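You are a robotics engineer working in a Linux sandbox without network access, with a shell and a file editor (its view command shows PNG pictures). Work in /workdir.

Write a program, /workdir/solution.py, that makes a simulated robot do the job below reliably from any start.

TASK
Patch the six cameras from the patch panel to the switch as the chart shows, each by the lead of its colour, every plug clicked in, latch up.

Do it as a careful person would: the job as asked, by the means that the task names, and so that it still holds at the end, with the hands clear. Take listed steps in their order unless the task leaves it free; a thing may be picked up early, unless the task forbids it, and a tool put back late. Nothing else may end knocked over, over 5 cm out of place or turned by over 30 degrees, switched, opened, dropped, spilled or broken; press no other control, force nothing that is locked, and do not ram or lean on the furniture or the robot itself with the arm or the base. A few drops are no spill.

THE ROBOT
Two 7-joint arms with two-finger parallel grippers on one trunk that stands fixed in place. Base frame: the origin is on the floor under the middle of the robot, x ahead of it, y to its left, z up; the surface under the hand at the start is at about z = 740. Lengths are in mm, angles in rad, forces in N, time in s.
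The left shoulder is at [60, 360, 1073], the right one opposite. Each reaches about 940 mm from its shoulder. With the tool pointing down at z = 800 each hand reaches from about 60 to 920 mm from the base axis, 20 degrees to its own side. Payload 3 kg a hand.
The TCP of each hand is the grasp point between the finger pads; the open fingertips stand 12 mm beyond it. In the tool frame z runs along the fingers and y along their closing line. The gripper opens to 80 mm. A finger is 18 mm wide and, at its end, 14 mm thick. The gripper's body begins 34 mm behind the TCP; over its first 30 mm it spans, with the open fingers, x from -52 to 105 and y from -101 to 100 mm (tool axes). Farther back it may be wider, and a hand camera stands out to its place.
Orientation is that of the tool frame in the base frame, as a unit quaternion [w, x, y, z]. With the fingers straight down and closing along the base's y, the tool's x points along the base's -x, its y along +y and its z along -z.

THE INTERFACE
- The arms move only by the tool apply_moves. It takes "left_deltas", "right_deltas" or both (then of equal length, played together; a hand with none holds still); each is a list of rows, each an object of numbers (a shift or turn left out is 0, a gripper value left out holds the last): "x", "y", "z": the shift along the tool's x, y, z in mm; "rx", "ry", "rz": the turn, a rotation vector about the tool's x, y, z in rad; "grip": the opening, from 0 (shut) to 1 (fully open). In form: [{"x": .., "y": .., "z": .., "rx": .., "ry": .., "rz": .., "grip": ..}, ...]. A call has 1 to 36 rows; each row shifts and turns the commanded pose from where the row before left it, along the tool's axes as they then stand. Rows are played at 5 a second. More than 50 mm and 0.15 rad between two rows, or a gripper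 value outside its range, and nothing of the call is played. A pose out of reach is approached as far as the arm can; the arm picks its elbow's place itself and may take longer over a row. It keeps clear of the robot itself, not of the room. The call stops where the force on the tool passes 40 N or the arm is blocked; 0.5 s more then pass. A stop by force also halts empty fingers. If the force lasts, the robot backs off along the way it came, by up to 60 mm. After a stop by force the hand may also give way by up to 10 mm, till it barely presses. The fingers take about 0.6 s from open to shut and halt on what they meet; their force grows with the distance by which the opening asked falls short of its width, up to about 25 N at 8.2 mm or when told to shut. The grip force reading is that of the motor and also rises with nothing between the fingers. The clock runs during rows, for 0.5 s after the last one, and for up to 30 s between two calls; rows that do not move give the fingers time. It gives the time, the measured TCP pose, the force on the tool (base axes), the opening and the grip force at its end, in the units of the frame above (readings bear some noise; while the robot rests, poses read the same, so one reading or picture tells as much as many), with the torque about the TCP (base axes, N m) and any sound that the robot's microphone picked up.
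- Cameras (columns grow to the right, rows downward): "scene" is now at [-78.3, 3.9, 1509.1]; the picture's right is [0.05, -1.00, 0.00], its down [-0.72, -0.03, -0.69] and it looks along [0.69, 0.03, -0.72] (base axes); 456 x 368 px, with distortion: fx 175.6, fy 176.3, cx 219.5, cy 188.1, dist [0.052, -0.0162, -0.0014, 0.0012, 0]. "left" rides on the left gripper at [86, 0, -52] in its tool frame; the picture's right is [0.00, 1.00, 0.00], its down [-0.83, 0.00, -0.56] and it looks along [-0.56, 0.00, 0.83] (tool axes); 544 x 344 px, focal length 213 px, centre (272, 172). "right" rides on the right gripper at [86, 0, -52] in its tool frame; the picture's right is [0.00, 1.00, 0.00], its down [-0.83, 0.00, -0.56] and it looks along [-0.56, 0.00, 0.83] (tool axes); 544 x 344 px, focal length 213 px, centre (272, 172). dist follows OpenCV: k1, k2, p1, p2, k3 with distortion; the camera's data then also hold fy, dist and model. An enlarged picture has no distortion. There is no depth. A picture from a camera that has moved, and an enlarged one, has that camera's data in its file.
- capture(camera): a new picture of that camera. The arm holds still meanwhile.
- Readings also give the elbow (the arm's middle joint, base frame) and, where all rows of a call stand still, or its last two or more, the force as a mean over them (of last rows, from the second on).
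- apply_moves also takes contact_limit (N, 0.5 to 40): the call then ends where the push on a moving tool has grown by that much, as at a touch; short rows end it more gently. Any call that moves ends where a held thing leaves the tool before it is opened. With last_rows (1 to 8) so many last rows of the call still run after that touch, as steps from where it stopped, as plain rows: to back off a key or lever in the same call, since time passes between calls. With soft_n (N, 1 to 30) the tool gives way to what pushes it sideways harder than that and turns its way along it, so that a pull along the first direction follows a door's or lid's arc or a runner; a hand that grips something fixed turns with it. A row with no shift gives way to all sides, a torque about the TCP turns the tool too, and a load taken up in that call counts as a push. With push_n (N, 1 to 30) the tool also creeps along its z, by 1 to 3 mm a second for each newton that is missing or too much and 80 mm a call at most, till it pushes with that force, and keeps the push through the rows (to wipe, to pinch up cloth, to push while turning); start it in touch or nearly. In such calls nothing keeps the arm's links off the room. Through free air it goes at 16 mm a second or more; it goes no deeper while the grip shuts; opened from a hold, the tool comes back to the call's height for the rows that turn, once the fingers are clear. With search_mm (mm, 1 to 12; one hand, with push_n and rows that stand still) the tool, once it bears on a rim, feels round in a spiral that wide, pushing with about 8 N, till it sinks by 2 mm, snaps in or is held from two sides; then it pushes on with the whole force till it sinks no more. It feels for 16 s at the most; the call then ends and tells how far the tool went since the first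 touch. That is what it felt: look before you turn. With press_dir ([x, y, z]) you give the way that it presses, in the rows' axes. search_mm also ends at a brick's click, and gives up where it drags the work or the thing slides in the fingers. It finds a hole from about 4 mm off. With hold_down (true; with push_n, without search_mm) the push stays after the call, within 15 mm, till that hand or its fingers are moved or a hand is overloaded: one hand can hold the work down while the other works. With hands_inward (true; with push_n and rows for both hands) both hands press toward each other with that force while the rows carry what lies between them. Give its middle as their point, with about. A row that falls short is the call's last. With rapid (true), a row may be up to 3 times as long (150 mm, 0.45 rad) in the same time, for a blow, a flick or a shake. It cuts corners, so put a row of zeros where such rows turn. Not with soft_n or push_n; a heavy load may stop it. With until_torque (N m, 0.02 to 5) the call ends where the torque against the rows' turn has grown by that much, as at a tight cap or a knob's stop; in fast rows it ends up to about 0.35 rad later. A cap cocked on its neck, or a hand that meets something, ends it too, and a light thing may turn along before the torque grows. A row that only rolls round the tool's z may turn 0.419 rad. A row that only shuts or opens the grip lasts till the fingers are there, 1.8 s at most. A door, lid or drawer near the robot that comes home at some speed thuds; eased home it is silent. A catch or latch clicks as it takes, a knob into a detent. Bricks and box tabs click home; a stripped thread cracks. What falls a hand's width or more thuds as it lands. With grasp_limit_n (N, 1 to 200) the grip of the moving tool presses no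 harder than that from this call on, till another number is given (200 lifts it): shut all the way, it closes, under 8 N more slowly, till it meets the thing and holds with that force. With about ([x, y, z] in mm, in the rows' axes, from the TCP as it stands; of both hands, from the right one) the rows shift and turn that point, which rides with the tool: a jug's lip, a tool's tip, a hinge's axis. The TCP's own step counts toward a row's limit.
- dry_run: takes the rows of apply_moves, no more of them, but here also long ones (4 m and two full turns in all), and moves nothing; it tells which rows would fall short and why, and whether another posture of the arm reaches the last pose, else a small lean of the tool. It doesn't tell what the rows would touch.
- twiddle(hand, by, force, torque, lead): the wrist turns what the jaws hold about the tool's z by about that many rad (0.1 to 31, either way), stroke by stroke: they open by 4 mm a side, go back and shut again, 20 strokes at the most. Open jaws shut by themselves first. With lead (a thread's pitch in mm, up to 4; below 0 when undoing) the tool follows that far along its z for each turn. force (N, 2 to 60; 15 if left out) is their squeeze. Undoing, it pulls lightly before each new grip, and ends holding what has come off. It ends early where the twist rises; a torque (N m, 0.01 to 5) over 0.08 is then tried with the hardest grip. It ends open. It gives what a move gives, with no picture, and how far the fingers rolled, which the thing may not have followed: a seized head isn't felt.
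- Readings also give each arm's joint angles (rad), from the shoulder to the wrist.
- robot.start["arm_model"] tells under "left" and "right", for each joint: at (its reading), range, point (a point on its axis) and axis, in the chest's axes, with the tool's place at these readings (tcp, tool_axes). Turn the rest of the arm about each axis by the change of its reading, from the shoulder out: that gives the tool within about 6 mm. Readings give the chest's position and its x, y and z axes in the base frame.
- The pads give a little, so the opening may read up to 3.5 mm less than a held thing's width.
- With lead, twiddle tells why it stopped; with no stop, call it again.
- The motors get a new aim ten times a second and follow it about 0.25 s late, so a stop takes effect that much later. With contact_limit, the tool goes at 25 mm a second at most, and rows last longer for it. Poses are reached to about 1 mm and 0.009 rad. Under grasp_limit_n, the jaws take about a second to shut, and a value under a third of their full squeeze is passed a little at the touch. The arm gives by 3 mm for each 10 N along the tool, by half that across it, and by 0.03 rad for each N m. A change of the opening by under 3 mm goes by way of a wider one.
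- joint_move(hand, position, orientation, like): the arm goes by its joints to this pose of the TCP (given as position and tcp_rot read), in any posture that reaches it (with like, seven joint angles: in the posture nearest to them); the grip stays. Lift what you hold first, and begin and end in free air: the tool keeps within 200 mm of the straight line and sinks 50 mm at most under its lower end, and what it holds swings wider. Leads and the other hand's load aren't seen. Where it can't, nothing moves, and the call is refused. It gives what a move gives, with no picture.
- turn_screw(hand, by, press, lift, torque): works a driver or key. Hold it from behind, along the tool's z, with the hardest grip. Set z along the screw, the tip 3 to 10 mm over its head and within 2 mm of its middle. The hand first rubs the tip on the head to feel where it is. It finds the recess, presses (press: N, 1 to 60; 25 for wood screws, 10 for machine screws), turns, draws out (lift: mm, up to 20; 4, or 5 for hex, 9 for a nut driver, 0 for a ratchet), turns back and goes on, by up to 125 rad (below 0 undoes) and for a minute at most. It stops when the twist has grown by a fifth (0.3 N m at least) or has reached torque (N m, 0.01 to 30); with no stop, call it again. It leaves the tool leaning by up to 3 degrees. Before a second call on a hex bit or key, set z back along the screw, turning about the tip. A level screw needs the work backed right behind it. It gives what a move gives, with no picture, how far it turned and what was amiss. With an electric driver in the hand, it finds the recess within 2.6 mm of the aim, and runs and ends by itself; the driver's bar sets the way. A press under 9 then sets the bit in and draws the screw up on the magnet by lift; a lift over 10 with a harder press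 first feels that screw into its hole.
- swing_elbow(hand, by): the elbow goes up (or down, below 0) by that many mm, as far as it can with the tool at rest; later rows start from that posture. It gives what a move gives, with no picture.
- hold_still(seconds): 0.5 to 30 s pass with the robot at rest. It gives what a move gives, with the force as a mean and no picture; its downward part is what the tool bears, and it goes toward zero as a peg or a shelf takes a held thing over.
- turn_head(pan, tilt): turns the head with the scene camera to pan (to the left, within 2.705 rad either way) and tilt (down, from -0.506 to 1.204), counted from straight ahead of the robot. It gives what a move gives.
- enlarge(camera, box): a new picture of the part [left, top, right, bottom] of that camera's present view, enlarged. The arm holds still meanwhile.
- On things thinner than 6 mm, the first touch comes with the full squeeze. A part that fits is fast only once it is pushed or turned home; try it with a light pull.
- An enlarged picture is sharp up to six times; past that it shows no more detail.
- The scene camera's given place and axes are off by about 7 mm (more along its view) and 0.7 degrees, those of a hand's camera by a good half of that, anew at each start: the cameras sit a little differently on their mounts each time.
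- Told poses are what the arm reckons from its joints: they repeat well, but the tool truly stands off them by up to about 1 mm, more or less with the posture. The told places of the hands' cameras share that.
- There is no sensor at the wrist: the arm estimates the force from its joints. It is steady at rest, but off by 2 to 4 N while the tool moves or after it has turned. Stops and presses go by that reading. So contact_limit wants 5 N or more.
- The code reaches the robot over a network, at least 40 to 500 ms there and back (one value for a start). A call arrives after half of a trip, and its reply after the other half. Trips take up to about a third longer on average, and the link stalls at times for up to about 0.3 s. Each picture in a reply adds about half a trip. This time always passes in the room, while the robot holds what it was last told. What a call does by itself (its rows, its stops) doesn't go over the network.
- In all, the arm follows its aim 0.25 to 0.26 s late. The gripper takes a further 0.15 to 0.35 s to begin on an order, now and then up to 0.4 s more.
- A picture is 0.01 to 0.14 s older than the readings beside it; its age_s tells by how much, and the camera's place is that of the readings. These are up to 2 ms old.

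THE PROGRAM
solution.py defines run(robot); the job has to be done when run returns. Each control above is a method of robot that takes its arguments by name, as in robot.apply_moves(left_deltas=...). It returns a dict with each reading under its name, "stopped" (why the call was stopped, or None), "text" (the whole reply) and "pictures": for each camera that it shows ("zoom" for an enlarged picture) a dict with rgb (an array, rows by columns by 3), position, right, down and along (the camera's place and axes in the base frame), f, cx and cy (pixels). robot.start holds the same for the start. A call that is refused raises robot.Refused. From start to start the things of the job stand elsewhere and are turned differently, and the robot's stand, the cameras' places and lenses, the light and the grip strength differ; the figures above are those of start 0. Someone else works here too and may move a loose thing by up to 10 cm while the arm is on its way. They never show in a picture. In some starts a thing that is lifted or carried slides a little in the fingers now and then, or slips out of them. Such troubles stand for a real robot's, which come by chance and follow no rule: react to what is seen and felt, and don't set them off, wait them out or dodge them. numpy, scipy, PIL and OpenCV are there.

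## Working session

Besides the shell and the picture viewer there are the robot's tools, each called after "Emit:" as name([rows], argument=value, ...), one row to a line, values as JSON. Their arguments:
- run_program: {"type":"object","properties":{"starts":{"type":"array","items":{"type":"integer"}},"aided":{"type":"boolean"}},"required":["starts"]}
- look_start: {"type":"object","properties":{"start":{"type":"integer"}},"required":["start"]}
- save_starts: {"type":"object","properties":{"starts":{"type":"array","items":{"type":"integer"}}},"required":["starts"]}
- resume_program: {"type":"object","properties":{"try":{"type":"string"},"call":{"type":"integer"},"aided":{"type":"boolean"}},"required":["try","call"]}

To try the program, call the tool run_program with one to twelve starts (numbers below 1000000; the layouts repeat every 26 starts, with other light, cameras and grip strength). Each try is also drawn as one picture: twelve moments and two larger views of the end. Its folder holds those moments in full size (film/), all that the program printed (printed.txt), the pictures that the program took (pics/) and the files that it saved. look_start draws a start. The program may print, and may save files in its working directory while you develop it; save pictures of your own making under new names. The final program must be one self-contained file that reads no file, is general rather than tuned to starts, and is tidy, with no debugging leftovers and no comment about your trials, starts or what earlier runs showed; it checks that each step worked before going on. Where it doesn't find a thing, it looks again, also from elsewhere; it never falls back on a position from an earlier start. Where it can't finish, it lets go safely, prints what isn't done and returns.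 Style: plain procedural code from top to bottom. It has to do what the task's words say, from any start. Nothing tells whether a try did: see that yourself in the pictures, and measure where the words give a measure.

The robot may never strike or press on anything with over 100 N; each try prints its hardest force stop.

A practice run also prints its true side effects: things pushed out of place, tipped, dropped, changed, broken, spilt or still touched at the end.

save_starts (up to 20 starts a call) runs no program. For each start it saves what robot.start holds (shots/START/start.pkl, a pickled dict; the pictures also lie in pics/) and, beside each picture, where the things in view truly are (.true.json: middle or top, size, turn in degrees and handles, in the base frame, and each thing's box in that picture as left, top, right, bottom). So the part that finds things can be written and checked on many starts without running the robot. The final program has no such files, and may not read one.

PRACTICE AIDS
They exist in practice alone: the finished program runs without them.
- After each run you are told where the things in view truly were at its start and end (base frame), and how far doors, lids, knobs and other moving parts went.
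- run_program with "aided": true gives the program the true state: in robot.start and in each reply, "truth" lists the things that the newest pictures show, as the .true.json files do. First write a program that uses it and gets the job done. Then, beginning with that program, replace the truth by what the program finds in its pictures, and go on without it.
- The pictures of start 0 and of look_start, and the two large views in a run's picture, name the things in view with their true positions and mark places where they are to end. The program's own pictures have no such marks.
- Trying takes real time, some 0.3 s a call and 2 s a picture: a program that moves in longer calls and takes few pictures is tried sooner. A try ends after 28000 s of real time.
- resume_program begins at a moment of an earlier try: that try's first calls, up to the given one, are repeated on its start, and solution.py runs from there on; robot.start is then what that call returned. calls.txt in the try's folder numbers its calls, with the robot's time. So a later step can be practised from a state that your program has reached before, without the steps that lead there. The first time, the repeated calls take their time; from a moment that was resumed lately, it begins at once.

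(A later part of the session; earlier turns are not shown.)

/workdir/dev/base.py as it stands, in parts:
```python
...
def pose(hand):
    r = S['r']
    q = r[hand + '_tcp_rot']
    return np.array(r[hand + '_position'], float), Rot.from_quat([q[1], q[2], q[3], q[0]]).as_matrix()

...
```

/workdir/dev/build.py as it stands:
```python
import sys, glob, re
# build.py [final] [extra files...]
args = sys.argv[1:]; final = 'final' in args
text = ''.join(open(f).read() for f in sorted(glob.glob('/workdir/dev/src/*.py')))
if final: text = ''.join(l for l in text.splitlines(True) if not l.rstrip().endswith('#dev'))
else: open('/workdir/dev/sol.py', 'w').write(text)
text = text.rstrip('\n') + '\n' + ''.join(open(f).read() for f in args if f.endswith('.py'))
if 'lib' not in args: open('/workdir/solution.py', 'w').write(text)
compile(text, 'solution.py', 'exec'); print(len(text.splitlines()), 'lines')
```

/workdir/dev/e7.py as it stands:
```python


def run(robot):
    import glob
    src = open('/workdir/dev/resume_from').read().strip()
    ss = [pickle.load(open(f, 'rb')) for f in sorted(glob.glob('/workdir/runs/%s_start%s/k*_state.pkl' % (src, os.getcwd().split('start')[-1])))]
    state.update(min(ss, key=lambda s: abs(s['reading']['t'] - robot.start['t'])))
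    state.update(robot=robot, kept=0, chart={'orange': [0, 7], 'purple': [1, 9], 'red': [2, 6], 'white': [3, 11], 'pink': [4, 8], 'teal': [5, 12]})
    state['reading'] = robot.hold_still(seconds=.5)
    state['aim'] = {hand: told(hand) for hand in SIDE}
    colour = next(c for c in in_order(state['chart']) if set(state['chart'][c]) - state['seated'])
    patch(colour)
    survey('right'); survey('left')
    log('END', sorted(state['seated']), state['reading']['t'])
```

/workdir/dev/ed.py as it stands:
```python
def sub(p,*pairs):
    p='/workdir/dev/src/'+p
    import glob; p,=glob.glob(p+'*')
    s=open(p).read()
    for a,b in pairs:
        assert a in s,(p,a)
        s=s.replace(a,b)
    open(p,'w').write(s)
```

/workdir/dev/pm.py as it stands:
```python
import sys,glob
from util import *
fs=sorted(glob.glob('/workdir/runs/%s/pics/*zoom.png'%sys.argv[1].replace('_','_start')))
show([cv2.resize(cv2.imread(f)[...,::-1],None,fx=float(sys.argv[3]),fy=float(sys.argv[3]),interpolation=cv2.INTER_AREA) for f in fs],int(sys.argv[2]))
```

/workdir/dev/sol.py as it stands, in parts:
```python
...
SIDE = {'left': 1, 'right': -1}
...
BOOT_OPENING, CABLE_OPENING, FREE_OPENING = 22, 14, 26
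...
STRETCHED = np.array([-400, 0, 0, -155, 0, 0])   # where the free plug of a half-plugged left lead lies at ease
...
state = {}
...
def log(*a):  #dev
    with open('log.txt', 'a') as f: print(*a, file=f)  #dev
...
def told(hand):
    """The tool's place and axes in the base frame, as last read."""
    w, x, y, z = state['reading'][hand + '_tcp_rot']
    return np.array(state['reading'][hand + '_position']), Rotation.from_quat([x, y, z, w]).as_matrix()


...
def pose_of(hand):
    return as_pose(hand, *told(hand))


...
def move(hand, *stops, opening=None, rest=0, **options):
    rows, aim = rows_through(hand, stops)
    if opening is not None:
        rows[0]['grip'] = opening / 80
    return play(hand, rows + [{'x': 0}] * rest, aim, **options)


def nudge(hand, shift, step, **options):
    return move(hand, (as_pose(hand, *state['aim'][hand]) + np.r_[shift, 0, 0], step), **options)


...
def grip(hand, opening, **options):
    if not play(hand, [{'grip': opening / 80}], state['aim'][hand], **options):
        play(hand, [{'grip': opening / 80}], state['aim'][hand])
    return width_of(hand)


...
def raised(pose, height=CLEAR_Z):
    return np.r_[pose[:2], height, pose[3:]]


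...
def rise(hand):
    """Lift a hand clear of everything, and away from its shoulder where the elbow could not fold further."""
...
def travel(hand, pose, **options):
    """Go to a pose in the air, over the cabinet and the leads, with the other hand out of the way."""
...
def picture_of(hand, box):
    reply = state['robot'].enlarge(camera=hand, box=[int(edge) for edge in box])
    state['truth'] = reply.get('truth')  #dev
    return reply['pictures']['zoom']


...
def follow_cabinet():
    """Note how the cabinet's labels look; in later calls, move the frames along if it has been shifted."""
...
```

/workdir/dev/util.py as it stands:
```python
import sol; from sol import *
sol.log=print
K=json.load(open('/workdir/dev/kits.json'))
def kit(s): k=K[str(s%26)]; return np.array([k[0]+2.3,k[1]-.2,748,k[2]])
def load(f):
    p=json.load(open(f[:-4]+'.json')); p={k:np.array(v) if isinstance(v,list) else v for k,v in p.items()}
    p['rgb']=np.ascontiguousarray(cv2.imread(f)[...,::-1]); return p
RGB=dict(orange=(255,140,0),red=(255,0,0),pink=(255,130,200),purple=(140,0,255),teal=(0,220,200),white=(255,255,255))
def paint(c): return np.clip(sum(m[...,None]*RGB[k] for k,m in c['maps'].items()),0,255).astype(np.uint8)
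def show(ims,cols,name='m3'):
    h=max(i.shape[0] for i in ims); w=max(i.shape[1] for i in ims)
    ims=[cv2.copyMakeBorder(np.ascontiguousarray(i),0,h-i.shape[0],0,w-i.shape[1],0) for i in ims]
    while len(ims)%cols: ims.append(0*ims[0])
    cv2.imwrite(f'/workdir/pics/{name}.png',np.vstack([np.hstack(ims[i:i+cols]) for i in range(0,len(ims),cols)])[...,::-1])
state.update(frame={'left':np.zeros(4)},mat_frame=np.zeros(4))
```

```bash
cd /workdir/dev; python3 - <<'E'
from ed import sub
sub('10',("CLEAR_Z = 100 ","LOOPS_X = -280          # finished loops hang between here and the cabinet\nCLEAR_Z = 100 "))
sub('20',('''def width_of(hand):''','''def feel_to(hand, pose, step, limit, tries=3):
    """Go to a pose unless something holds the hand back. The joints' friction can feign a touch, so it tries again."""
    return any(not is_pulled(hand) and move(hand, (pose, step), contact_limit=limit) for _ in range(tries))


def is_pulled(hand):
    return np.hypot(*state['reading'][hand + '_wrist_force'][:2]) > 15


def width_of(hand):'''),
('''        move(hand, (raised(pose, max(pose[2], 35)), 15), (raised(pose) + outward, 25))
''','''        move(hand, (raised(pose, max(pose[2], 35)), 15), (raised(pose) + outward, 25))
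    for _ in range(3):
        if is_pulled(hand):   # a loop has caught on a finger: give it slack
            force = np.array(state['reading'][hand + '_wrist_force']) * [1, 1, 0]
            log('  CAUGHT_LOOP')  #dev
            nudge(hand, 35 * force / np.linalg.norm(force) + 8 * Z, 8, opening=FREE_OPENING)
'''),
('''    place, axes = told(hand)
    arrived =''','''    state['jolted'] |= is_pulled(hand)
    place, axes = told(hand)
    arrived ='''))
sub('60',("np.arange(-420, -149, 4.)","np.arange(-420, LOOPS_X - 15 if state['seated'] else -149, 4.)"))
sub('65',("    picture, frame = picture_of('left', [72, 20, 472, 273]), state['frame']['left']\n","    picture, frame, state['jolted'] = picture_of('left', [72, 20, 472, 273]), state['frame']['left'], False\n"))
sub('70',('''    travel(hand, [x, y * SIDE[hand], 300''','''    if state['jolted']:
        follow_cabinet()
    travel(hand, [x, y * SIDE[hand], 300'''))
sub('75',('''    nudge(hand, 18 * Z, 4, contact_limit=10)
    grip(hand, 70)
    rise(hand)
''','''    nudge(hand, 18 * Z, 4, contact_limit=10)
    if state['seated'] and pose_of(hand)[0] > LOOPS_X:
        rise(hand)
    grip(hand, 70)
    rise(hand)
'''),
('''    height, guard = (pose[2] + 45, {'contact_limit': 10}) if state['seated'] else (pose[2] + 12, {})
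''','''    height = pose[2] + (45 if state['seated'] else 12)
'''),
('''    move(hand, (raised(pose, height), 12), *[(stop, 25) for stop in way], **guard)
''','''    if state['seated']:
        for stop in [raised(pose, height)] + way:
            if not feel_to(hand, stop, 12, 10):
                break
    else:
        move(hand, (raised(pose, height), 12), *[(stop, 25) for stop in way])
'''))
sub('80',('''        at_ease = STRETCHED * [1, 1, 1, side, 1, 1]
''','''        at_ease = STRETCHED * [1, 1, 1, side, 1, 1]
        if len(empty) == 2:
            at_ease = np.r_[guess[:3], side * min(side * guess[3], -115), 0, 0]
'''),("plug if len(empty) == 2 else at_ease)","at_ease)"))
sub('90',("seated=set(), clicks=0,","seated=set(), clicks=0, jolted=False,"))
E
sed -i "s/robot=robot, kept=0,/robot=robot, kept=0, jolted=False,/" e7.py; python3 build.py e7.py
python3 - <<'E'
import re,glob,numpy as np
n=0
for f in sorted(glob.glob('/workdir/runs/02[256]_*/log.txt')):
    for l in open(f):
        m=re.search(r'(left|right) t ([\d.]+) aim \[(.*?)\] err.* F \[(.*?)\]',l)
        if m:
            F=np.array(eval(m[4])); n+=1
            if np.hypot(*F[:2])>12.5: print(f[14:25],m[1],m[2],np.array(m[3].split(),float).round(),F.round())
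print(n)
E
```

```text
1211 lines
025_start14 left 413.2 [-40.  98.  16.  -0.  28.] [-12.   5.  14.]
025_start15 right 1496.6 [-282. -106.   14.  137.    8.] [-11. -13.   5.]
025_start17 left 1136.8 [-279.  114.   14. -139.    8.] [-19.  15.   6.]
025_start19 right 1208.1 [-283. -108.   14.  138.    8.] [-10. -10.   4.]
10674
```

Emit:
resume_program(try="026_start21", call=459)

```text
start 21: the program ran to its end; ended at 1115 s after 133 calls; force stops 0; side effects: none; picture: runs/031_start21/film.png
truly, at the start (base frame, mm): orange patch lead middle [595.0, -326.0, 751.0]; first orange patch plug middle [572.0, -185.0, 753.0], turned 1.0 degrees; second orange patch plug middle [614.0, -184.0, 753.0], turned 1.0 degrees; purple patch lead middle [518.0, 59.0, 751.0]; first purple patch plug middle [500.0, -83.0, 753.0], turned -179.0 degrees; second purple patch plug middle [542.0, -82.0, 753.0], turned -179.0 degrees; red patch lead middle [665.0, -325.0, 751.0]; first red patch plug middle [642.0, -184.0, 753.0], turned 1.0 degrees; second red patch plug middle [684.0, -183.0, 753.0], turned 1.0 degrees; white patch lead middle [589.0, 60.0, 751.0]; first white patch plug middle [570.0, -81.0, 753.0], turned -179.0 degrees; second white patch plug middle [612.0, -81.0, 753.0], turned -179.0 degrees; pink patch lead middle [659.0, 62.0, 751.0]; first pink patch plug middle [640.0, -80.0, 753.0], turned -179.0 degrees; second pink patch plug middle [682.0, -79.0, 753.0], turned -179.0 degrees; teal patch lead middle [525.0, -327.0, 751.0]
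truly, at the end (base frame, mm): orange patch lead middle [528.0, -357.0, 750.0]; first orange patch plug middle [403.0, -271.0, 745.0], turned 49.0 degrees; second orange patch plug middle [448.0, -249.0, 746.0], turned 50.0 degrees; purple patch lead middle [445.0, 110.0, 747.0]; first purple patch plug middle [314.0, 36.0, 745.0], turned 123.0 degrees; second purple patch plug middle [349.0, 18.0, 745.0], turned 121.0 degrees; red patch lead middle [590.0, -62.0, 768.0]; first red patch plug middle [727.0, 6.0, 786.0], turned -89.0 degrees; second red patch plug middle [729.0, -126.0, 786.0], turned -89.0 degrees; white patch lead middle [601.0, -147.0, 772.0]; first white patch plug middle [731.0, -266.0, 786.0], turned -89.0 degrees; second white patch plug middle [727.0, -22.0, 786.0], turned -89.0 degrees; pink patch lead middle [591.0, -112.0, 767.0]; first pink patch plug middle [730.0, -182.0, 786.0], turned -89.0 degrees; second pink patch plug middle [728.0, -50.0, 786.0], turned -89.0 degrees; teal patch lead middle [455.0, -375.0, 747.0]
```

```bash
cd /workdir/dev; python3 story.py '031*'
```

```text
031_start21 | wh3,11@845 NOHOLD fit13 | wh3,11@861 NOHOLD LAY | wh3,11@908 x x x | wh11@983 NOTAKE | wh11@1008 LAY | wh11@1055 | END@1115
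```

```bash
cd /workdir/dev; python3 seg.py 031_21 908 1008 f | grep -v "seen\|250 0 \|250 -0 \| 125 \| 300 " | cut -c1-190; python3 build.py
```

```text
 l 908.5 [-268 87 100 -115 -0] F[-3 -1 1] w 70.0
PATCH white [3, 11] t 908.5
 hold ('left', 0, 8) jack 3
 inspected white [-320.9 65. -3.8 -137. -4.7 -2.9] fit 0.67 guess [-320. 64. -140.]
 crowding 0.00
 l 919.3 [-320 65 100 -137 3] F[-0 -0 1] w 22.4
 l 920.8 [-320 65 27 -137 3] F[-0 0 0] w 22.4
 l 922.8 [-320 65 5 -137 3] F[-1 -1 1] w 22.4
 l 924.0 [-320 66 5 -137 3] F[-1 -1 1] w 12.6
 l 930.1 [-41 108 100 0 8] F[-3 -2 2] w 12.6
 l 932.1 [-41 108 47 -0 8] F[-2 -2 1] w 12.6
 l 933.5 [-32 108 47 0 8] F[-1 1 -2] w 12.6
 l 940.5 [-32 108 47 0 8] err[5 1 1 -0 -0] F[-1 -1 -1] w 12.6 ['the left : [-0.3, 1.3, 1.4]', 'stop 1: it sank| is now the measured
 l 942.8 [-32 109 47 -0 8] err[2 -0 -0 -0 0] F[0 -2 0] w 12.6 ["stop 8: CONTACT'"]
 FELT left yaw 0 click False off [-12.1 1.1 0.5 -0.4 -0.1] pulled 2.6 w 12.6
 l 944.2 [-41 109 47 0 8] F[-1 0 -0] w 12.6
 l 945.7 [-32 108 47 -0 8] F[0 -0 -0] w 12.6
 l 952.4 [-32 108 47 0 8] err[5 1 2 -0 -0] F[-3 -3 2] w 12.6 ['the left : [-0.4, 1.0, 2.6]', 'stop 1: it sank| is now the measured
 l 954.9 [-32 109 49 -0 8] F[-1 -0 -1] w 12.6
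 FELT left yaw 0 click False off [-12.1 1. 1.8 -0.2 -0.2] pulled 4.8 w 12.6
 l 956.2 [-41 110 48 0 8] F[2 1 -1] w 12.6
 l 957.6 [-32 108 50 -0 8] F[1 -0 -0] w 12.6
 l 964.5 [-32 108 50 -0 8] err[5 1 1 -0 -0] F[-1 1 3] w 12.6 ['the left : [-0.3, 1.2, 1.6]', 'stop 1: it sank| is now the measured
 l 966.7 [-33 109 51 -0 8] err[3 -0 -0 -0 0] F[-0 -2 -0] w 12.6 ["stop 8: CONTACT'"]
 FELT left yaw 0 click False off [-12.3 1.1 4. -0.4 -0.1] pulled 1.6 w 12.6
 l 968.4 [-41 109 51 0 8] F[1 -1 -2] w 12.6
 l 969.8 [-32 108 44 -0 8] F[1 0 1] w 12.6
 l 973.5 [-32 108 44 0 8] err[17 -0 2 0 -1] F[-1 -1 -1] w 12.6 ['the left : [1.0, -0.2, 1.6]', 'heard: snap', 'stop 1: it sank| is no
 l 975.2 [-20 108 46 0 7] err[5 0 0 0 0] F[0 -0 1] w 12.6 ["stop 5: CONTACT'"]
 FELT left yaw 0 click True off [ 0.1 -0. -0.8 0.1 -0.8] pulled 0.0 w 12.6
 l 976.0 [-15 108 46 0 7] F[-0 0 1] w 12.6
 DONE width 12.6 12.6 at jack True
 l 977.3 [-15 108 46 0 7] F[0 1 -0] w 13.2
 l 978.9 [-15 108 64 -0 7] err[-0 0 -11 0 -0] F[0 1 3] w 13.2 ["stop 5: CONTACT'"]
 l 980.4 [-15 108 64 -0 7] err[-0 0 -5 0 -0] F[-1 -1 0] w 1.4 ['stop 4: the held thing left the tool| is now the measured one']
 l 981.8 [-15 108 59 0 7] F[-0 -1 0] w 70.0
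 l 983.1 [-15 108 100 -0 7] F[1 -1 1] w 70.0
PATCH white [11] t 983.1
 hold ('right', 180, 8) jack 11
 inspected white [-361.5 132.3 -2.6 -160.7 -4. 0. ] fit 0.78 guess [-363.9 132. -160. ]
 crowding 0.02
 r 999.5 [-361 132 100 19 -4] F[-0 -0 0] w 21.6
 r 1001.0 [-361 132 27 19 -4] F[-1 -1 0] w 21.6
 r 1002.8 [-361 133 5 19 -4] err[1 1 8 -0 -0] F[0 -0 1] w 21.6 ["stop 6: CONTACT'"]
 FAILED to take; width 21.6
 r 1004.0 [-360 133 14 19 -4] F[1 1 -0] w 25.5
 r 1005.7 [-360 133 32 19 -4] F[-2 -0 0] w 25.5
 r 1007.1 [-360 133 31 19 -4] F[-2 -0 -0] w 69.7
1197 lines
```

Emit:
run_program(starts=[28,29,30,31,33,36,38,39,53,156])

```text
start 28: the program ran to its end; ended at 1145 s after 626 calls; force stops 0; side effects: none; picture: runs/032_start28/film.png
truly, at the start (base frame, mm): orange patch lead middle [605.0, -177.0, 751.0]; first orange patch plug middle [579.0, -37.0, 753.0], turned 2.0 degrees; second orange patch plug middle [621.0, -35.0, 753.0], turned 2.0 degrees; purple patch lead middle [521.0, 206.0, 751.0]; first purple patch plug middle [505.0, 64.0, 753.0], turned -178.0 degrees; second purple patch plug middle [547.0, 66.0, 753.0], turned -178.0 degrees; red patch lead middle [675.0, -175.0, 751.0]; first red patch plug middle [649.0, -34.0, 753.0], turned 2.0 degrees; second red patch plug middle [691.0, -32.0, 753.0], turned 2.0 degrees; white patch lead middle [591.0, 209.0, 751.0]; first white patch plug middle [575.0, 67.0, 753.0], turned -178.0 degrees; second white patch plug middle [617.0, 68.0, 753.0], turned -178.0 degrees; pink patch lead middle [661.0, 211.0, 751.0]; first pink patch plug middle [645.0, 69.0, 753.0], turned -178.0 degrees; second pink patch plug middle [687.0, 71.0, 753.0], turned -178.0 degrees;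 teal patch lead middle [535.0, -180.0, 751.0]
truly, at the end (base frame, mm): orange patch lead middle [601.0, 97.0, 770.0]; first orange patch plug middle [729.0, 213.0, 786.0], turned -88.0 degrees; second orange patch plug middle [737.0, -3.0, 786.0], turned -88.0 degrees; purple patch lead middle [605.0, 62.0, 773.0]; first purple patch plug middle [739.0, -59.0, 786.0], turned -88.0 degrees; second purple patch plug middle [730.0, 185.0, 786.0], turned -88.0 degrees; red patch lead middle [596.0, 83.0, 766.0]; first red patch plug middle [731.0, 157.0, 786.0], turned -88.0 degrees; second red patch plug middle [736.0, 25.0, 786.0], turned -88.0 degrees; white patch lead middle [608.0, 3.0, 770.0]; first white patch plug middle [741.0, -115.0, 786.0], turned -88.0 degrees; second white patch plug middle [732.0, 129.0, 786.0], turned -88.0 degrees; pink patch lead middle [598.0, 37.0, 766.0]; first pink patch plug middle [738.0, -31.0, 786.0], turned -88.0 degrees; second pink patch plug middle [733.0, 101.0, 786.0], turned -88.0 degrees; teal patch lead middle [607.0, -45.0, 769.0]
All six leads are patched; every plug is fast and shows in its jack.

start 29: the program ran to its end; ended at 1117 s after 619 calls; force stops 0; side effects: none; picture: runs/032_start29/film.png
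truly, at the start (base frame, mm): orange patch lead middle [603.0, -316.0, 751.0]; first orange patch plug middle [583.0, -174.0, 753.0], turned -1.0 degrees; second orange patch plug middle [625.0, -175.0, 753.0], turned -1.0 degrees; purple patch lead middle [537.0, 71.0, 751.0]; first purple patch plug middle [515.0, -70.0, 753.0], turned 179.0 degrees; second purple patch plug middle [557.0, -71.0, 753.0], turned 179.0 degrees; red patch lead middle [673.0, -317.0, 751.0]; first red patch plug middle [653.0, -175.0, 753.0], turned -1.0 degrees; second red patch plug middle [695.0, -176.0, 753.0], turned -1.0 degrees; white patch lead middle [607.0, 70.0, 751.0]; first white patch plug middle [585.0, -71.0, 753.0], turned 179.0 degrees; second white patch plug middle [627.0, -72.0, 753.0], turned 179.0 degrees; pink patch lead middle [678.0, 69.0, 751.0]; first pink patch plug middle [655.0, -72.0, 753.0], turned 179.0 degrees; second pink patch plug middle [697.0, -72.0, 753.0], turned 179.0 degrees; teal patch lead middle [533.0, -315.0, 751.0]
truly, at the end (base frame, mm): orange patch lead middle [612.0, -44.0, 769.0]; first orange patch plug middle [744.0, 67.0, 786.0], turned -91.0 degrees; second orange patch plug middle [742.0, -149.0, 786.0], turned -91.0 degrees; purple patch lead middle [615.0, -71.0, 774.0]; first purple patch plug middle [741.0, -205.0, 786.0], turned -91.0 degrees; second purple patch plug middle [744.0, 39.0, 786.0], turned -91.0 degrees; red patch lead middle [605.0, -56.0, 767.0]; first red patch plug middle [744.0, 11.0, 786.0], turned -91.0 degrees; second red patch plug middle [742.0, -121.0, 786.0], turned -91.0 degrees; white patch lead middle [614.0, -136.0, 770.0]; first white patch plug middle [740.0, -261.0, 786.0],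 turned -91.0 degrees; second white patch plug middle [743.0, -17.0, 786.0], turned -91.0 degrees; pink patch lead middle [605.0, -102.0, 766.0]; first pink patch plug middle [741.0, -177.0, 786.0], turned -91.0 degrees; second pink patch plug middle [743.0, -45.0, 786.0], turned -91.0 degrees; teal patch lead middle [610.0, -185.0, 769.0]
All six leads are patched; every plug is fast and shows in its jack.

start 30: the program ran to its end; ended at 66 s after 54 calls; force stops 0; side effects: none; picture: runs/032_start30/film.png
truly, at the start (base frame, mm): orange patch lead middle [650.0, -225.0, 751.0]; first orange patch plug middle [627.0, -83.0, 753.0], turned 1.0 degrees; second orange patch plug middle [669.0, -83.0, 753.0], turned 1.0 degrees; purple patch lead middle [574.0, 161.0, 751.0]; first purple patch plug middle [555.0, 19.0, 753.0], turned -179.0 degrees; second purple patch plug middle [597.0, 20.0, 753.0], turned -179.0 degrees; red patch lead middle [720.0, -224.0, 751.0]; first red patch plug middle [697.0, -82.0, 753.0], turned 1.0 degrees; second red patch plug middle [739.0, -82.0, 753.0], turned 1.0 degrees; white patch lead middle [644.0, 162.0, 751.0]; first white patch plug middle [625.0, 20.0, 753.0], turned -179.0 degrees; second white patch plug middle [667.0, 21.0, 753.0], turned -179.0 degrees; pink patch lead middle [714.0, 163.0, 751.0]; first pink patch plug middle [695.0, 21.0, 753.0], turned -179.0 degrees; second pink patch plug middle [737.0, 22.0, 753.0], turned -179.0 degrees; teal patch lead middle [580.0, -226.0, 751.0]
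truly, at the end (base frame, mm): orange patch lead middle [650.0, -225.0, 751.0]; first orange patch plug middle [627.0, -83.0, 753.0], turned 1.0 degrees; second orange patch plug middle [669.0, -83.0, 753.0], turned 1.0 degrees; purple patch lead middle [574.0, 161.0, 751.0]; first purple patch plug middle [555.0, 19.0, 753.0], turned -179.0 degrees; second purple patch plug middle [597.0, 20.0, 753.0], turned -179.0 degrees; red patch lead middle [720.0, -224.0, 751.0]; first red patch plug middle [697.0, -82.0, 753.0], turned 1.0 degrees; second red patch plug middle [739.0, -82.0, 753.0], turned 1.0 degrees; white patch lead middle [644.0, 162.0, 751.0]; first white patch plug middle [625.0, 20.0, 753.0], turned -179.0 degrees; second white patch plug middle [667.0, 21.0, 753.0], turned -179.0 degrees; pink patch lead middle [714.0, 163.0, 751.0]; first pink patch plug middle [695.0, 21.0, 753.0], turned -179.0 degrees; second pink patch plug middle [737.0, 22.0, 753.0], turned -179.0 degrees; teal patch lead middle [580.0, -226.0, 751.0]
Nothing is patched: the cabinet or its chart could not be made out.

start 31: the program ran to its end; ended at 1413 s after 632 calls; force stops 0; side effects: none; picture: runs/032_start31/film.png
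truly, at the start (base frame, mm): orange patch lead middle [640.0, -123.0, 751.0]; first orange patch plug middle [626.0, 20.0, 753.0], turned -3.0 degrees; second orange patch plug middle [668.0, 18.0, 753.0], turned -3.0 degrees; purple patch lead middle [589.0, 267.0, 751.0]; first purple patch plug middle [561.0, 126.0, 753.0], turned 177.0 degrees; second purple patch plug middle [603.0, 124.0, 753.0], turned 177.0 degrees; red patch lead middle [710.0, -126.0, 751.0]; first red patch plug middle [696.0, 16.0, 753.0], turned -3.0 degrees; second red patch plug middle [738.0, 14.0, 753.0], turned -3.0 degrees; white patch lead middle [658.0, 263.0, 751.0]; first white patch plug middle [631.0, 123.0, 753.0], turned 177.0 degrees; second white patch plug middle [673.0, 121.0, 753.0], turned 177.0 degrees; pink patch lead middle [728.0, 260.0, 751.0]; first pink patch plug middle [701.0, 120.0, 753.0], turned 177.0 degrees; second pink patch plug middle [743.0, 118.0, 753.0], turned 177.0 degrees; teal patch lead middle [570.0, -119.0, 751.0]
truly, at the end (base frame, mm): orange patch lead middle [660.0, 150.0, 769.0]; first orange patch plug middle [795.0, 256.0, 786.0], turned -93.0 degrees; second orange patch plug middle [785.0, 40.0, 786.0], turned -93.0 degrees; purple patch lead middle [662.0, 123.0, 774.0]; first purple patch plug middle [783.0, -16.0, 786.0], turned -93.0 degrees; second purple patch plug middle [794.0, 228.0, 786.0], turned -93.0 degrees; red patch lead middle [652.0, 137.0, 767.0]; first red patch plug middle [793.0, 200.0, 786.0], turned -93.0 degrees; second red patch plug middle [787.0, 68.0, 786.0], turned -93.0 degrees; white patch lead middle [658.0, 56.0, 770.0]; first white patch plug middle [780.0, -72.0, 786.0], turned -93.0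 degrees; second white patch plug middle [791.0, 172.0, 786.0], turned -93.0 degrees; pink patch lead middle [650.0, 91.0, 766.0]; first pink patch plug middle [784.0, 12.0, 786.0], turned -93.0 degrees; second pink patch plug middle [790.0, 144.0, 786.0], turned -93.0 degrees; teal patch lead middle [652.0, 10.0, 769.0]
All six leads are patched; every plug is fast and shows in its jack.

start 33: the program ran to its end; ended at 1119 s after 628 calls; force stops 0; side effects: none; picture: runs/032_start33/film.png
truly, at the start (base frame, mm): orange patch lead middle [603.0, -281.0, 751.0]; first orange patch plug middle [582.0, -140.0, 753.0], turned 0.0 degrees; second orange patch plug middle [624.0, -140.0, 753.0], turned 0.0 degrees; purple patch lead middle [531.0, 105.0, 751.0]; first purple patch plug middle [511.0, -37.0, 753.0], turned -180.0 degrees; second purple patch plug middle [553.0, -37.0, 753.0], turned -180.0 degrees; red patch lead middle [673.0, -281.0, 751.0]; first red patch plug middle [652.0, -140.0, 753.0], turned 0.0 degrees; second red patch plug middle [694.0, -140.0, 753.0], turned 0.0 degrees; white patch lead middle [601.0, 105.0, 751.0]; first white patch plug middle [581.0, -37.0, 753.0], turned -180.0 degrees; second white patch plug middle [623.0, -36.0, 753.0], turned -180.0 degrees; pink patch lead middle [671.0, 105.0, 751.0]; first pink patch plug middle [651.0, -36.0, 753.0], turned -180.0 degrees; second pink patch plug middle [693.0, -36.0, 753.0], turned -180.0 degrees; teal patch lead middle [533.0, -282.0, 751.0]
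truly, at the end (base frame, mm): orange patch lead middle [607.0, -8.0, 770.0]; first orange patch plug middle [738.0, 104.0, 786.0], turned -90.0 degrees; second orange patch plug middle [740.0, -112.0, 786.0], turned -90.0 degrees; purple patch lead middle [611.0, -41.0, 773.0]; first purple patch plug middle [740.0, -168.0, 786.0], turned -90.0 degrees; second purple patch plug middle [739.0, 76.0, 786.0], turned -90.0 degrees; red patch lead middle [602.0, -22.0, 766.0]; first red patch plug middle [739.0, 48.0, 786.0], turned -90.0 degrees; second red patch plug middle [739.0, -84.0, 786.0], turned -90.0 degrees; white patch lead middle [612.0, -102.0, 770.0]; first white patch plug middle [740.0, -224.0, 786.0], turned -90.0 degrees; second white patch plug middle [739.0, 20.0, 786.0], turned -90.0 degrees; pink patch lead middle [602.0, -67.0, 766.0]; first pink patch plug middle [740.0, -140.0, 786.0], turned -90.0 degrees; second pink patch plug middle [739.0, -8.0, 786.0], turned -90.0 degrees; teal patch lead middle [609.0, -153.0, 770.0]
All six leads are patched; every plug is fast and shows in its jack.

start 36: the program ran to its end; ended at 1114 s after 614 calls; force stops 0; side effects: none; picture: runs/032_start36/film.png
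truly, at the start (base frame, mm): orange patch lead middle [595.0, -316.0, 751.0]; first orange patch plug middle [579.0, -174.0, 753.0], turned -2.0 degrees; second orange patch plug middle [621.0, -175.0, 753.0], turned -2.0 degrees; purple patch lead middle [540.0, 73.0, 751.0]; first purple patch plug middle [513.0, -68.0, 753.0], turned 178.0 degrees; second purple patch plug middle [555.0, -69.0, 753.0], turned 178.0 degrees; red patch lead middle [665.0, -319.0, 751.0]; first red patch plug middle [649.0, -176.0, 753.0], turned -2.0 degrees; second red patch plug middle [691.0, -178.0, 753.0], turned -2.0 degrees; white patch lead middle [610.0, 70.0, 751.0]; first white patch plug middle [583.0, -70.0, 753.0], turned 178.0 degrees; second white patch plug middle [625.0, -72.0, 753.0], turned 178.0 degrees; pink patch lead middle [680.0, 67.0, 751.0]; first pink patch plug middle [653.0, -73.0, 753.0], turned 178.0 degrees; second pink patch plug middle [695.0, -75.0, 753.0], turned 178.0 degrees; teal patch lead middle [525.0, -313.0, 751.0]
truly, at the end (base frame, mm): orange patch lead middle [611.0, -43.0, 770.0]; first orange patch plug middle [747.0, 64.0, 786.0], turned -92.0 degrees; second orange patch plug middle [738.0, -152.0, 786.0], turned -92.0 degrees; purple patch lead middle [613.0, -75.0, 773.0]; first purple patch plug middle [736.0, -208.0, 786.0], turned -92.0 degrees; second purple patch plug middle [746.0, 36.0, 786.0], turned -92.0 degrees; red patch lead middle [605.0, -56.0, 766.0]; first red patch plug middle [745.0, 8.0, 786.0], turned -92.0 degrees; second red patch plug middle [739.0, -124.0, 786.0], turned -92.0 degrees; white patch lead middle [611.0, -136.0, 770.0]; first white patch plug middle [734.0, -264.0, 786.0],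 turned -92.0 degrees; second white patch plug middle [743.0, -20.0, 786.0], turned -92.0 degrees; pink patch lead middle [603.0, -102.0, 766.0]; first pink patch plug middle [737.0, -180.0, 786.0], turned -92.0 degrees; second pink patch plug middle [742.0, -48.0, 786.0], turned -92.0 degrees; teal patch lead middle [606.0, -185.0, 769.0]
All six leads are patched; every plug is fast and shows in its jack.

start 38: the program ran to its end; ended at 1606 s after 691 calls; force stops 0; side effects: none; picture: runs/032_start38/film.png
truly, at the start (base frame, mm): orange patch lead middle [609.0, -213.0, 751.0]; first orange patch plug middle [590.0, -71.0, 753.0], turned -1.0 degrees; second orange patch plug middle [632.0, -71.0, 753.0], turned -1.0 degrees; purple patch lead middle [544.0, 175.0, 751.0]; first purple patch plug middle [521.0, 34.0, 753.0], turned 179.0 degrees; second purple patch plug middle [563.0, 33.0, 753.0], turned 179.0 degrees; red patch lead middle [679.0, -213.0, 751.0]; first red patch plug middle [660.0, -72.0, 753.0], turned -1.0 degrees; second red patch plug middle [702.0, -72.0, 753.0], turned -1.0 degrees; white patch lead middle [614.0, 174.0, 751.0]; first white patch plug middle [591.0, 33.0, 753.0], turned 179.0 degrees; second white patch plug middle [633.0, 32.0, 753.0], turned 179.0 degrees; pink patch lead middle [684.0, 173.0, 751.0]; first pink patch plug middle [661.0, 32.0, 753.0], turned 179.0 degrees; second pink patch plug middle [703.0, 31.0, 753.0], turned 179.0 degrees; teal patch lead middle [539.0, -212.0, 751.0]
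truly, at the end (base frame, mm): orange patch lead middle [613.0, 92.0, 771.0]; first orange patch plug middle [753.0, 191.0, 786.0], turned -94.0 degrees; second orange patch plug middle [737.0, -25.0, 786.0], turned -94.0 degrees; purple patch lead middle [613.0, 51.0, 773.0]; first purple patch plug middle [733.0, -81.0, 786.0], turned -94.0 degrees; second purple patch plug middle [750.0, 163.0, 786.0], turned -94.0 degrees; red patch lead middle [606.0, 80.0, 767.0]; first red patch plug middle [748.0, 135.0, 786.0], turned -94.0 degrees; second red patch plug middle [739.0, 3.0, 786.0], turned -94.0 degrees; white patch lead middle [610.0, -4.0, 769.0]; first white patch plug middle [728.0, -136.0, 786.0], turned -94.0 degrees; second white patch plug middle [746.0, 107.0, 786.0], turned -94.0 degrees; pink patch lead middle [605.0, 38.0, 766.0]; first pink patch plug middle [735.0, -53.0, 786.0], turned -94.0 degrees; second pink patch plug middle [744.0, 79.0, 786.0], turned -94.0 degrees; teal patch lead middle [605.0, -45.0, 772.0]
All six leads are patched; every plug is fast and shows in its jack.

start 39: the program ran to its end; ended at 1214 s after 616 calls; force stops 0; side effects: none; picture: runs/032_start39/film.png
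truly, at the start (base frame, mm): orange patch lead middle [644.0, -270.0, 751.0]; first orange patch plug middle [622.0, -129.0, 753.0], turned 1.0 degrees; second orange patch plug middle [664.0, -129.0, 753.0], turned 1.0 degrees; purple patch lead middle [570.0, 115.0, 751.0]; first purple patch plug middle [550.0, -26.0, 753.0], turned -179.0 degrees; second purple patch plug middle [592.0, -26.0, 753.0], turned -179.0 degrees; red patch lead middle [714.0, -270.0, 751.0]; first red patch plug middle [692.0, -128.0, 753.0], turned 1.0 degrees; second red patch plug middle [734.0, -128.0, 753.0], turned 1.0 degrees; white patch lead middle [640.0, 116.0, 751.0]; first white patch plug middle [620.0, -26.0, 753.0], turned -179.0 degrees; second white patch plug middle [662.0, -25.0, 753.0], turned -179.0 degrees; pink patch lead middle [710.0, 117.0, 751.0]; first pink patch plug middle [690.0, -25.0, 753.0], turned -179.0 degrees; second pink patch plug middle [732.0, -24.0, 753.0], turned -179.0 degrees; teal patch lead middle [574.0, -271.0, 751.0]
truly, at the end (base frame, mm): orange patch lead middle [646.0, 3.0, 771.0]; first orange patch plug middle [777.0, 117.0, 786.0], turned -89.0 degrees; second orange patch plug middle [779.0, -99.0, 786.0], turned -89.0 degrees; purple patch lead middle [650.0, -29.0, 773.0]; first purple patch plug middle [780.0, -155.0, 786.0], turned -89.0 degrees; second purple patch plug middle [777.0, 89.0, 786.0], turned -89.0 degrees; red patch lead middle [641.0, -10.0, 766.0]; first red patch plug middle [778.0, 61.0, 786.0], turned -89.0 degrees; second red patch plug middle [779.0, -71.0, 786.0], turned -89.0 degrees; white patch lead middle [651.0, -90.0, 770.0]; first white patch plug middle [780.0, -211.0, 786.0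], turned -89.0 degrees; second white patch plug middle [778.0, 33.0, 786.0], turned -89.0 degrees; pink patch lead middle [641.0, -56.0, 766.0]; first pink patch plug middle [779.0, -127.0, 786.0], turned -89.0 degrees; second pink patch plug middle [778.0, 5.0, 786.0], turned -89.0 degrees; teal patch lead middle [649.0, -140.0, 770.0]
All six leads are patched; every plug is fast and shows in its jack.

start 53: the program ran to its end; ended at 1100 s after 617 calls; force stops 0; side effects: none; picture: runs/032_start53/film.png
truly, at the start (base frame, mm): orange patch lead middle [597.0, -109.0, 751.0]; first orange patch plug middle [577.0, 32.0, 753.0], turned -1.0 degrees; second orange patch plug middle [619.0, 32.0, 753.0], turned -1.0 degrees; purple patch lead middle [530.0, 278.0, 751.0]; first purple patch plug middle [508.0, 136.0, 753.0], turned 179.0 degrees; second purple patch plug middle [550.0, 136.0, 753.0], turned 179.0 degrees; red patch lead middle [667.0, -110.0, 751.0]; first red patch plug middle [647.0, 32.0, 753.0], turned -1.0 degrees; second red patch plug middle [689.0, 31.0, 753.0], turned -1.0 degrees; white patch lead middle [600.0, 277.0, 751.0]; first white patch plug middle [578.0, 136.0, 753.0], turned 179.0 degrees; second white patch plug middle [620.0, 135.0, 753.0], turned 179.0 degrees; pink patch lead middle [670.0, 276.0, 751.0]; first pink patch plug middle [648.0, 135.0, 753.0], turned 179.0 degrees; second pink patch plug middle [690.0, 135.0, 753.0], turned 179.0 degrees; teal patch lead middle [527.0, -109.0, 751.0]
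truly, at the end (base frame, mm): orange patch lead middle [606.0, 162.0, 769.0]; first orange patch plug middle [738.0, 275.0, 786.0], turned -91.0 degrees; second orange patch plug middle [736.0, 59.0, 786.0], turned -91.0 degrees; purple patch lead middle [609.0, 136.0, 774.0]; first purple patch plug middle [735.0, 3.0, 786.0], turned -91.0 degrees; second purple patch plug middle [737.0, 247.0, 786.0], turned -91.0 degrees; red patch lead middle [599.0, 151.0, 767.0]; first red patch plug middle [737.0, 219.0, 786.0], turned -91.0 degrees; second red patch plug middle [736.0, 87.0, 786.0], turned -91.0 degrees; white patch lead middle [608.0, 70.0, 770.0]; first white patch plug middle [734.0, -53.0, 786.0], turned -91.0 degrees; second white patch plug middle [737.0, 191.0, 786.0], turned -91.0 degrees; pink patch lead middle [599.0, 105.0, 766.0]; first pink patch plug middle [735.0, 31.0, 786.0], turned -91.0 degrees; second pink patch plug middle [737.0, 163.0, 786.0], turned -91.0 degrees; teal patch lead middle [604.0, 22.0, 769.0]
All six leads are patched; every plug is fast and shows in its jack.

start 156: the program ran to its end; ended at 1128 s after 638 calls; force stops 0; side effects: none; picture: runs/032_start156/film.png
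truly, at the start (base frame, mm): orange patch lead middle [589.0, -218.0, 751.0]; first orange patch plug middle [568.0, -76.0, 753.0], turned 0.0 degrees; second orange patch plug middle [610.0, -76.0, 753.0], turned 0.0 degrees; purple patch lead middle [520.0, 169.0, 751.0]; first purple patch plug middle [499.0, 27.0, 753.0], turned 180.0 degrees; second purple patch plug middle [541.0, 27.0, 753.0], turned 180.0 degrees; red patch lead middle [659.0, -218.0, 751.0]; first red patch plug middle [638.0, -77.0, 753.0], turned 0.0 degrees; second red patch plug middle [680.0, -77.0, 753.0], turned 0.0 degrees; white patch lead middle [590.0, 168.0, 751.0]; first white patch plug middle [569.0, 27.0, 753.0], turned 180.0 degrees; second white patch plug middle [611.0, 27.0, 753.0], turned 180.0 degrees; pink patch lead middle [660.0, 168.0, 751.0]; first pink patch plug middle [639.0, 27.0, 753.0], turned 180.0 degrees; second pink patch plug middle [681.0, 27.0, 753.0], turned 180.0 degrees; teal patch lead middle [519.0, -218.0, 751.0]
truly, at the end (base frame, mm): orange patch lead middle [595.0, 56.0, 770.0]; first orange patch plug middle [727.0, 167.0, 786.0], turned -90.0 degrees; second orange patch plug middle [727.0, -49.0, 786.0], turned -90.0 degrees; purple patch lead middle [598.0, 22.0, 773.0]; first purple patch plug middle [727.0, -105.0, 786.0], turned -90.0 degrees; second purple patch plug middle [727.0, 139.0, 786.0], turned -90.0 degrees; red patch lead middle [590.0, 42.0, 766.0]; first red patch plug middle [727.0, 111.0, 786.0], turned -90.0 degrees; second red patch plug middle [727.0, -21.0, 786.0], turned -90.0 degrees; white patch lead middle [599.0, -38.0, 770.0]; first white patch plug middle [727.0, -161.0, 786.0], turned -90.0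 degrees; second white patch plug middle [727.0, 83.0, 786.0], turned -90.0 degrees; pink patch lead middle [589.0, -4.0, 766.0]; first pink patch plug middle [727.0, -77.0, 786.0], turned -90.0 degrees; second pink patch plug middle [727.0, 55.0, 786.0], turned -90.0 degrees; teal patch lead middle [596.0, -85.0, 769.0]
All six leads are patched; every plug is fast and shows in its jack.
```

```bash
cd /workdir/dev; python3 story.py '032*'
```

```text
032_start156 ste ste sor sor sor sre sre spu spu swh fit43 swh spi spi | pi4,8@448 | pi8@494 | re2,6@535 SLIP | re2@582 LAY | re2@622 | wh3,11@667 | wh11@706 | or0,7@750 | or0@788 LAY | or0@828 | te5,12@876 | te5@922 CAUGHT | pu1,9@971 | pu9@1010 | CHECK@1055 | END@1128

032_start28 ste ste sor sor sre sre spu spu swh swh spi spi | pi4,8@414 | pi8@459 x x x | re2,6@563 | re2@600 LAY | re2@639 | wh3,11@687 | wh11@728 | or0,7@770 | or0@807 LAY | or0@848 | te5,12@894 | te5@939 | pu1,9@984 | pu9@1027 | CHECK@1073 | END@1145

032_start29 ste ste sor sor sre sre spu spu swh swh spi spi | pi4,8@428 | pi8@475 | re2,6@521 | re2@559 LAY | re2@602 | wh3,11@649 | wh11@690 | or0,7@736 | or0@775 LAY | or0@816 | te5,12@863 | te5@909 | pu1,9@957 | pu9@997 | CHECK@1042 | END@1116

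032_start30 

032_start31 ste ste sor sor sor sre sre spu spu swh swh spi spi | pi4,8@550 | pi8@605 | re2,6@660 | re2@713 LAY | re2@767 | wh3,11@824 | wh11@875 | or0,7@928 | or0@980 LAY | or0@1032 | te5,12@1092 | te5@1146 | pu1,9@1205 | pu9@1253 | CHECK@1307 | END@1412

032_start33 ste ste sor sor sre sre spu spu swh swh spi spi FOLLOW[-3.0, -0.7, 0.0, 0.3, 0.88] | pi4,8@442 | pi8@485 x | re2,6@541 | re2@577 LAY | re2@620 | wh3,11@667 | wh11@704 SLIP | or0,7@747 | or0@786 LAY | or0@827 | te5,12@874 | te5@918 | pu1,9@963 | pu9@1003 | CHECK@1046 | END@1119

032_start36 ste ste sor sor sre sre spu spu swh swh spi spi | pi4,8@430 | pi8@484 | re2,6@528 | re2@566 LAY | re2@608 | wh3,11@654 | wh11@694 | or0,7@738 | or0@777 LAY | or0@819 | te5,12@864 | te5@909 | pu1,9@952 | pu9@995 | CHECK@1038 | END@1114

032_start38 ste ste sor sor sre sre spu spu swh swh spi spi | pi4,8@514 | pi8@568 | re2,6@618 | re2@666 LAY | re2@713 | wh3,11@770 | wh11@816 | or0,7@869 | or0@918 LAY | or0@968 | te5,12@1024 x NOPLUG(12.2) | te5,12@1128 | te5@1187 x x x x NOPLUG(12.4) FOLLOW[-10.5, 20.1, 0.0, -3.4, 0.98] | te5@1347 | pu1,9@1410 | pu9@1455 | CHECK@1507 | END@1606

032_start39 ste ste sor sor sre sre spu spu swh swh spi spi | pi4,8@459 | pi8@511 | re2,6@569 | re2@609 LAY | re2@656 | wh3,11@708 | wh11@750 | or0,7@800 | or0@842 LAY | or0@887 | te5,12@936 | te5@985 | pu1,9@1039 | pu9@1081 | CHECK@1127 | END@1214

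032_start53 ste ste sor sor sre sre spu spu swh swh spi spi | pi4,8@430 | pi8@482 | re2,6@532 | re2@568 LAY | re2@607 | wh3,11@654 | wh11@691 SLIP | or0,7@732 | or0@770 LAY | or0@811 | te5,12@859 | te5@902 | pu1,9@946 | pu9@986 | CHECK@1028 | END@1100
```

```bash
cd /workdir/dev; grep -v "^    " ../runs/032_start30/log.txt | cut -c1-160; python3 pm.py 032_30 6 .45
```

```text
cabinet 0.69 [806.1 -32.  747.    2. ]
calibrated left [7, 9, 8, 7] [795.05, -28.97, 748.5, 0.95] [1.16, -2.33, -11.07, 0.1, 0.14, 0.12]
   kept k001_cal_left
calibrated right [0, 0, 0, 0] [806.12, -31.98, 747.0, 2.0] [-6.73, 2.96, 1.17, -0.08, -0.14, 0.17]
   kept k002_cal_right
cabinet 0.64 [806.1 -32.  746.5   2. ]
calibrated left [6, 9, 8, 7] [795.12, -28.7, 748.39, 0.99] [1.03, -2.34, -11.06, 0.1, 0.23, 0.1]
   kept k003_cal_left
calibrated right [0, 0, 0, 0] [806.12, -31.98, 746.5, 2.0] [-6.61, 2.78, 0.96, -0.07, -0.13, 0.18]
   kept k004_cal_right
None
```

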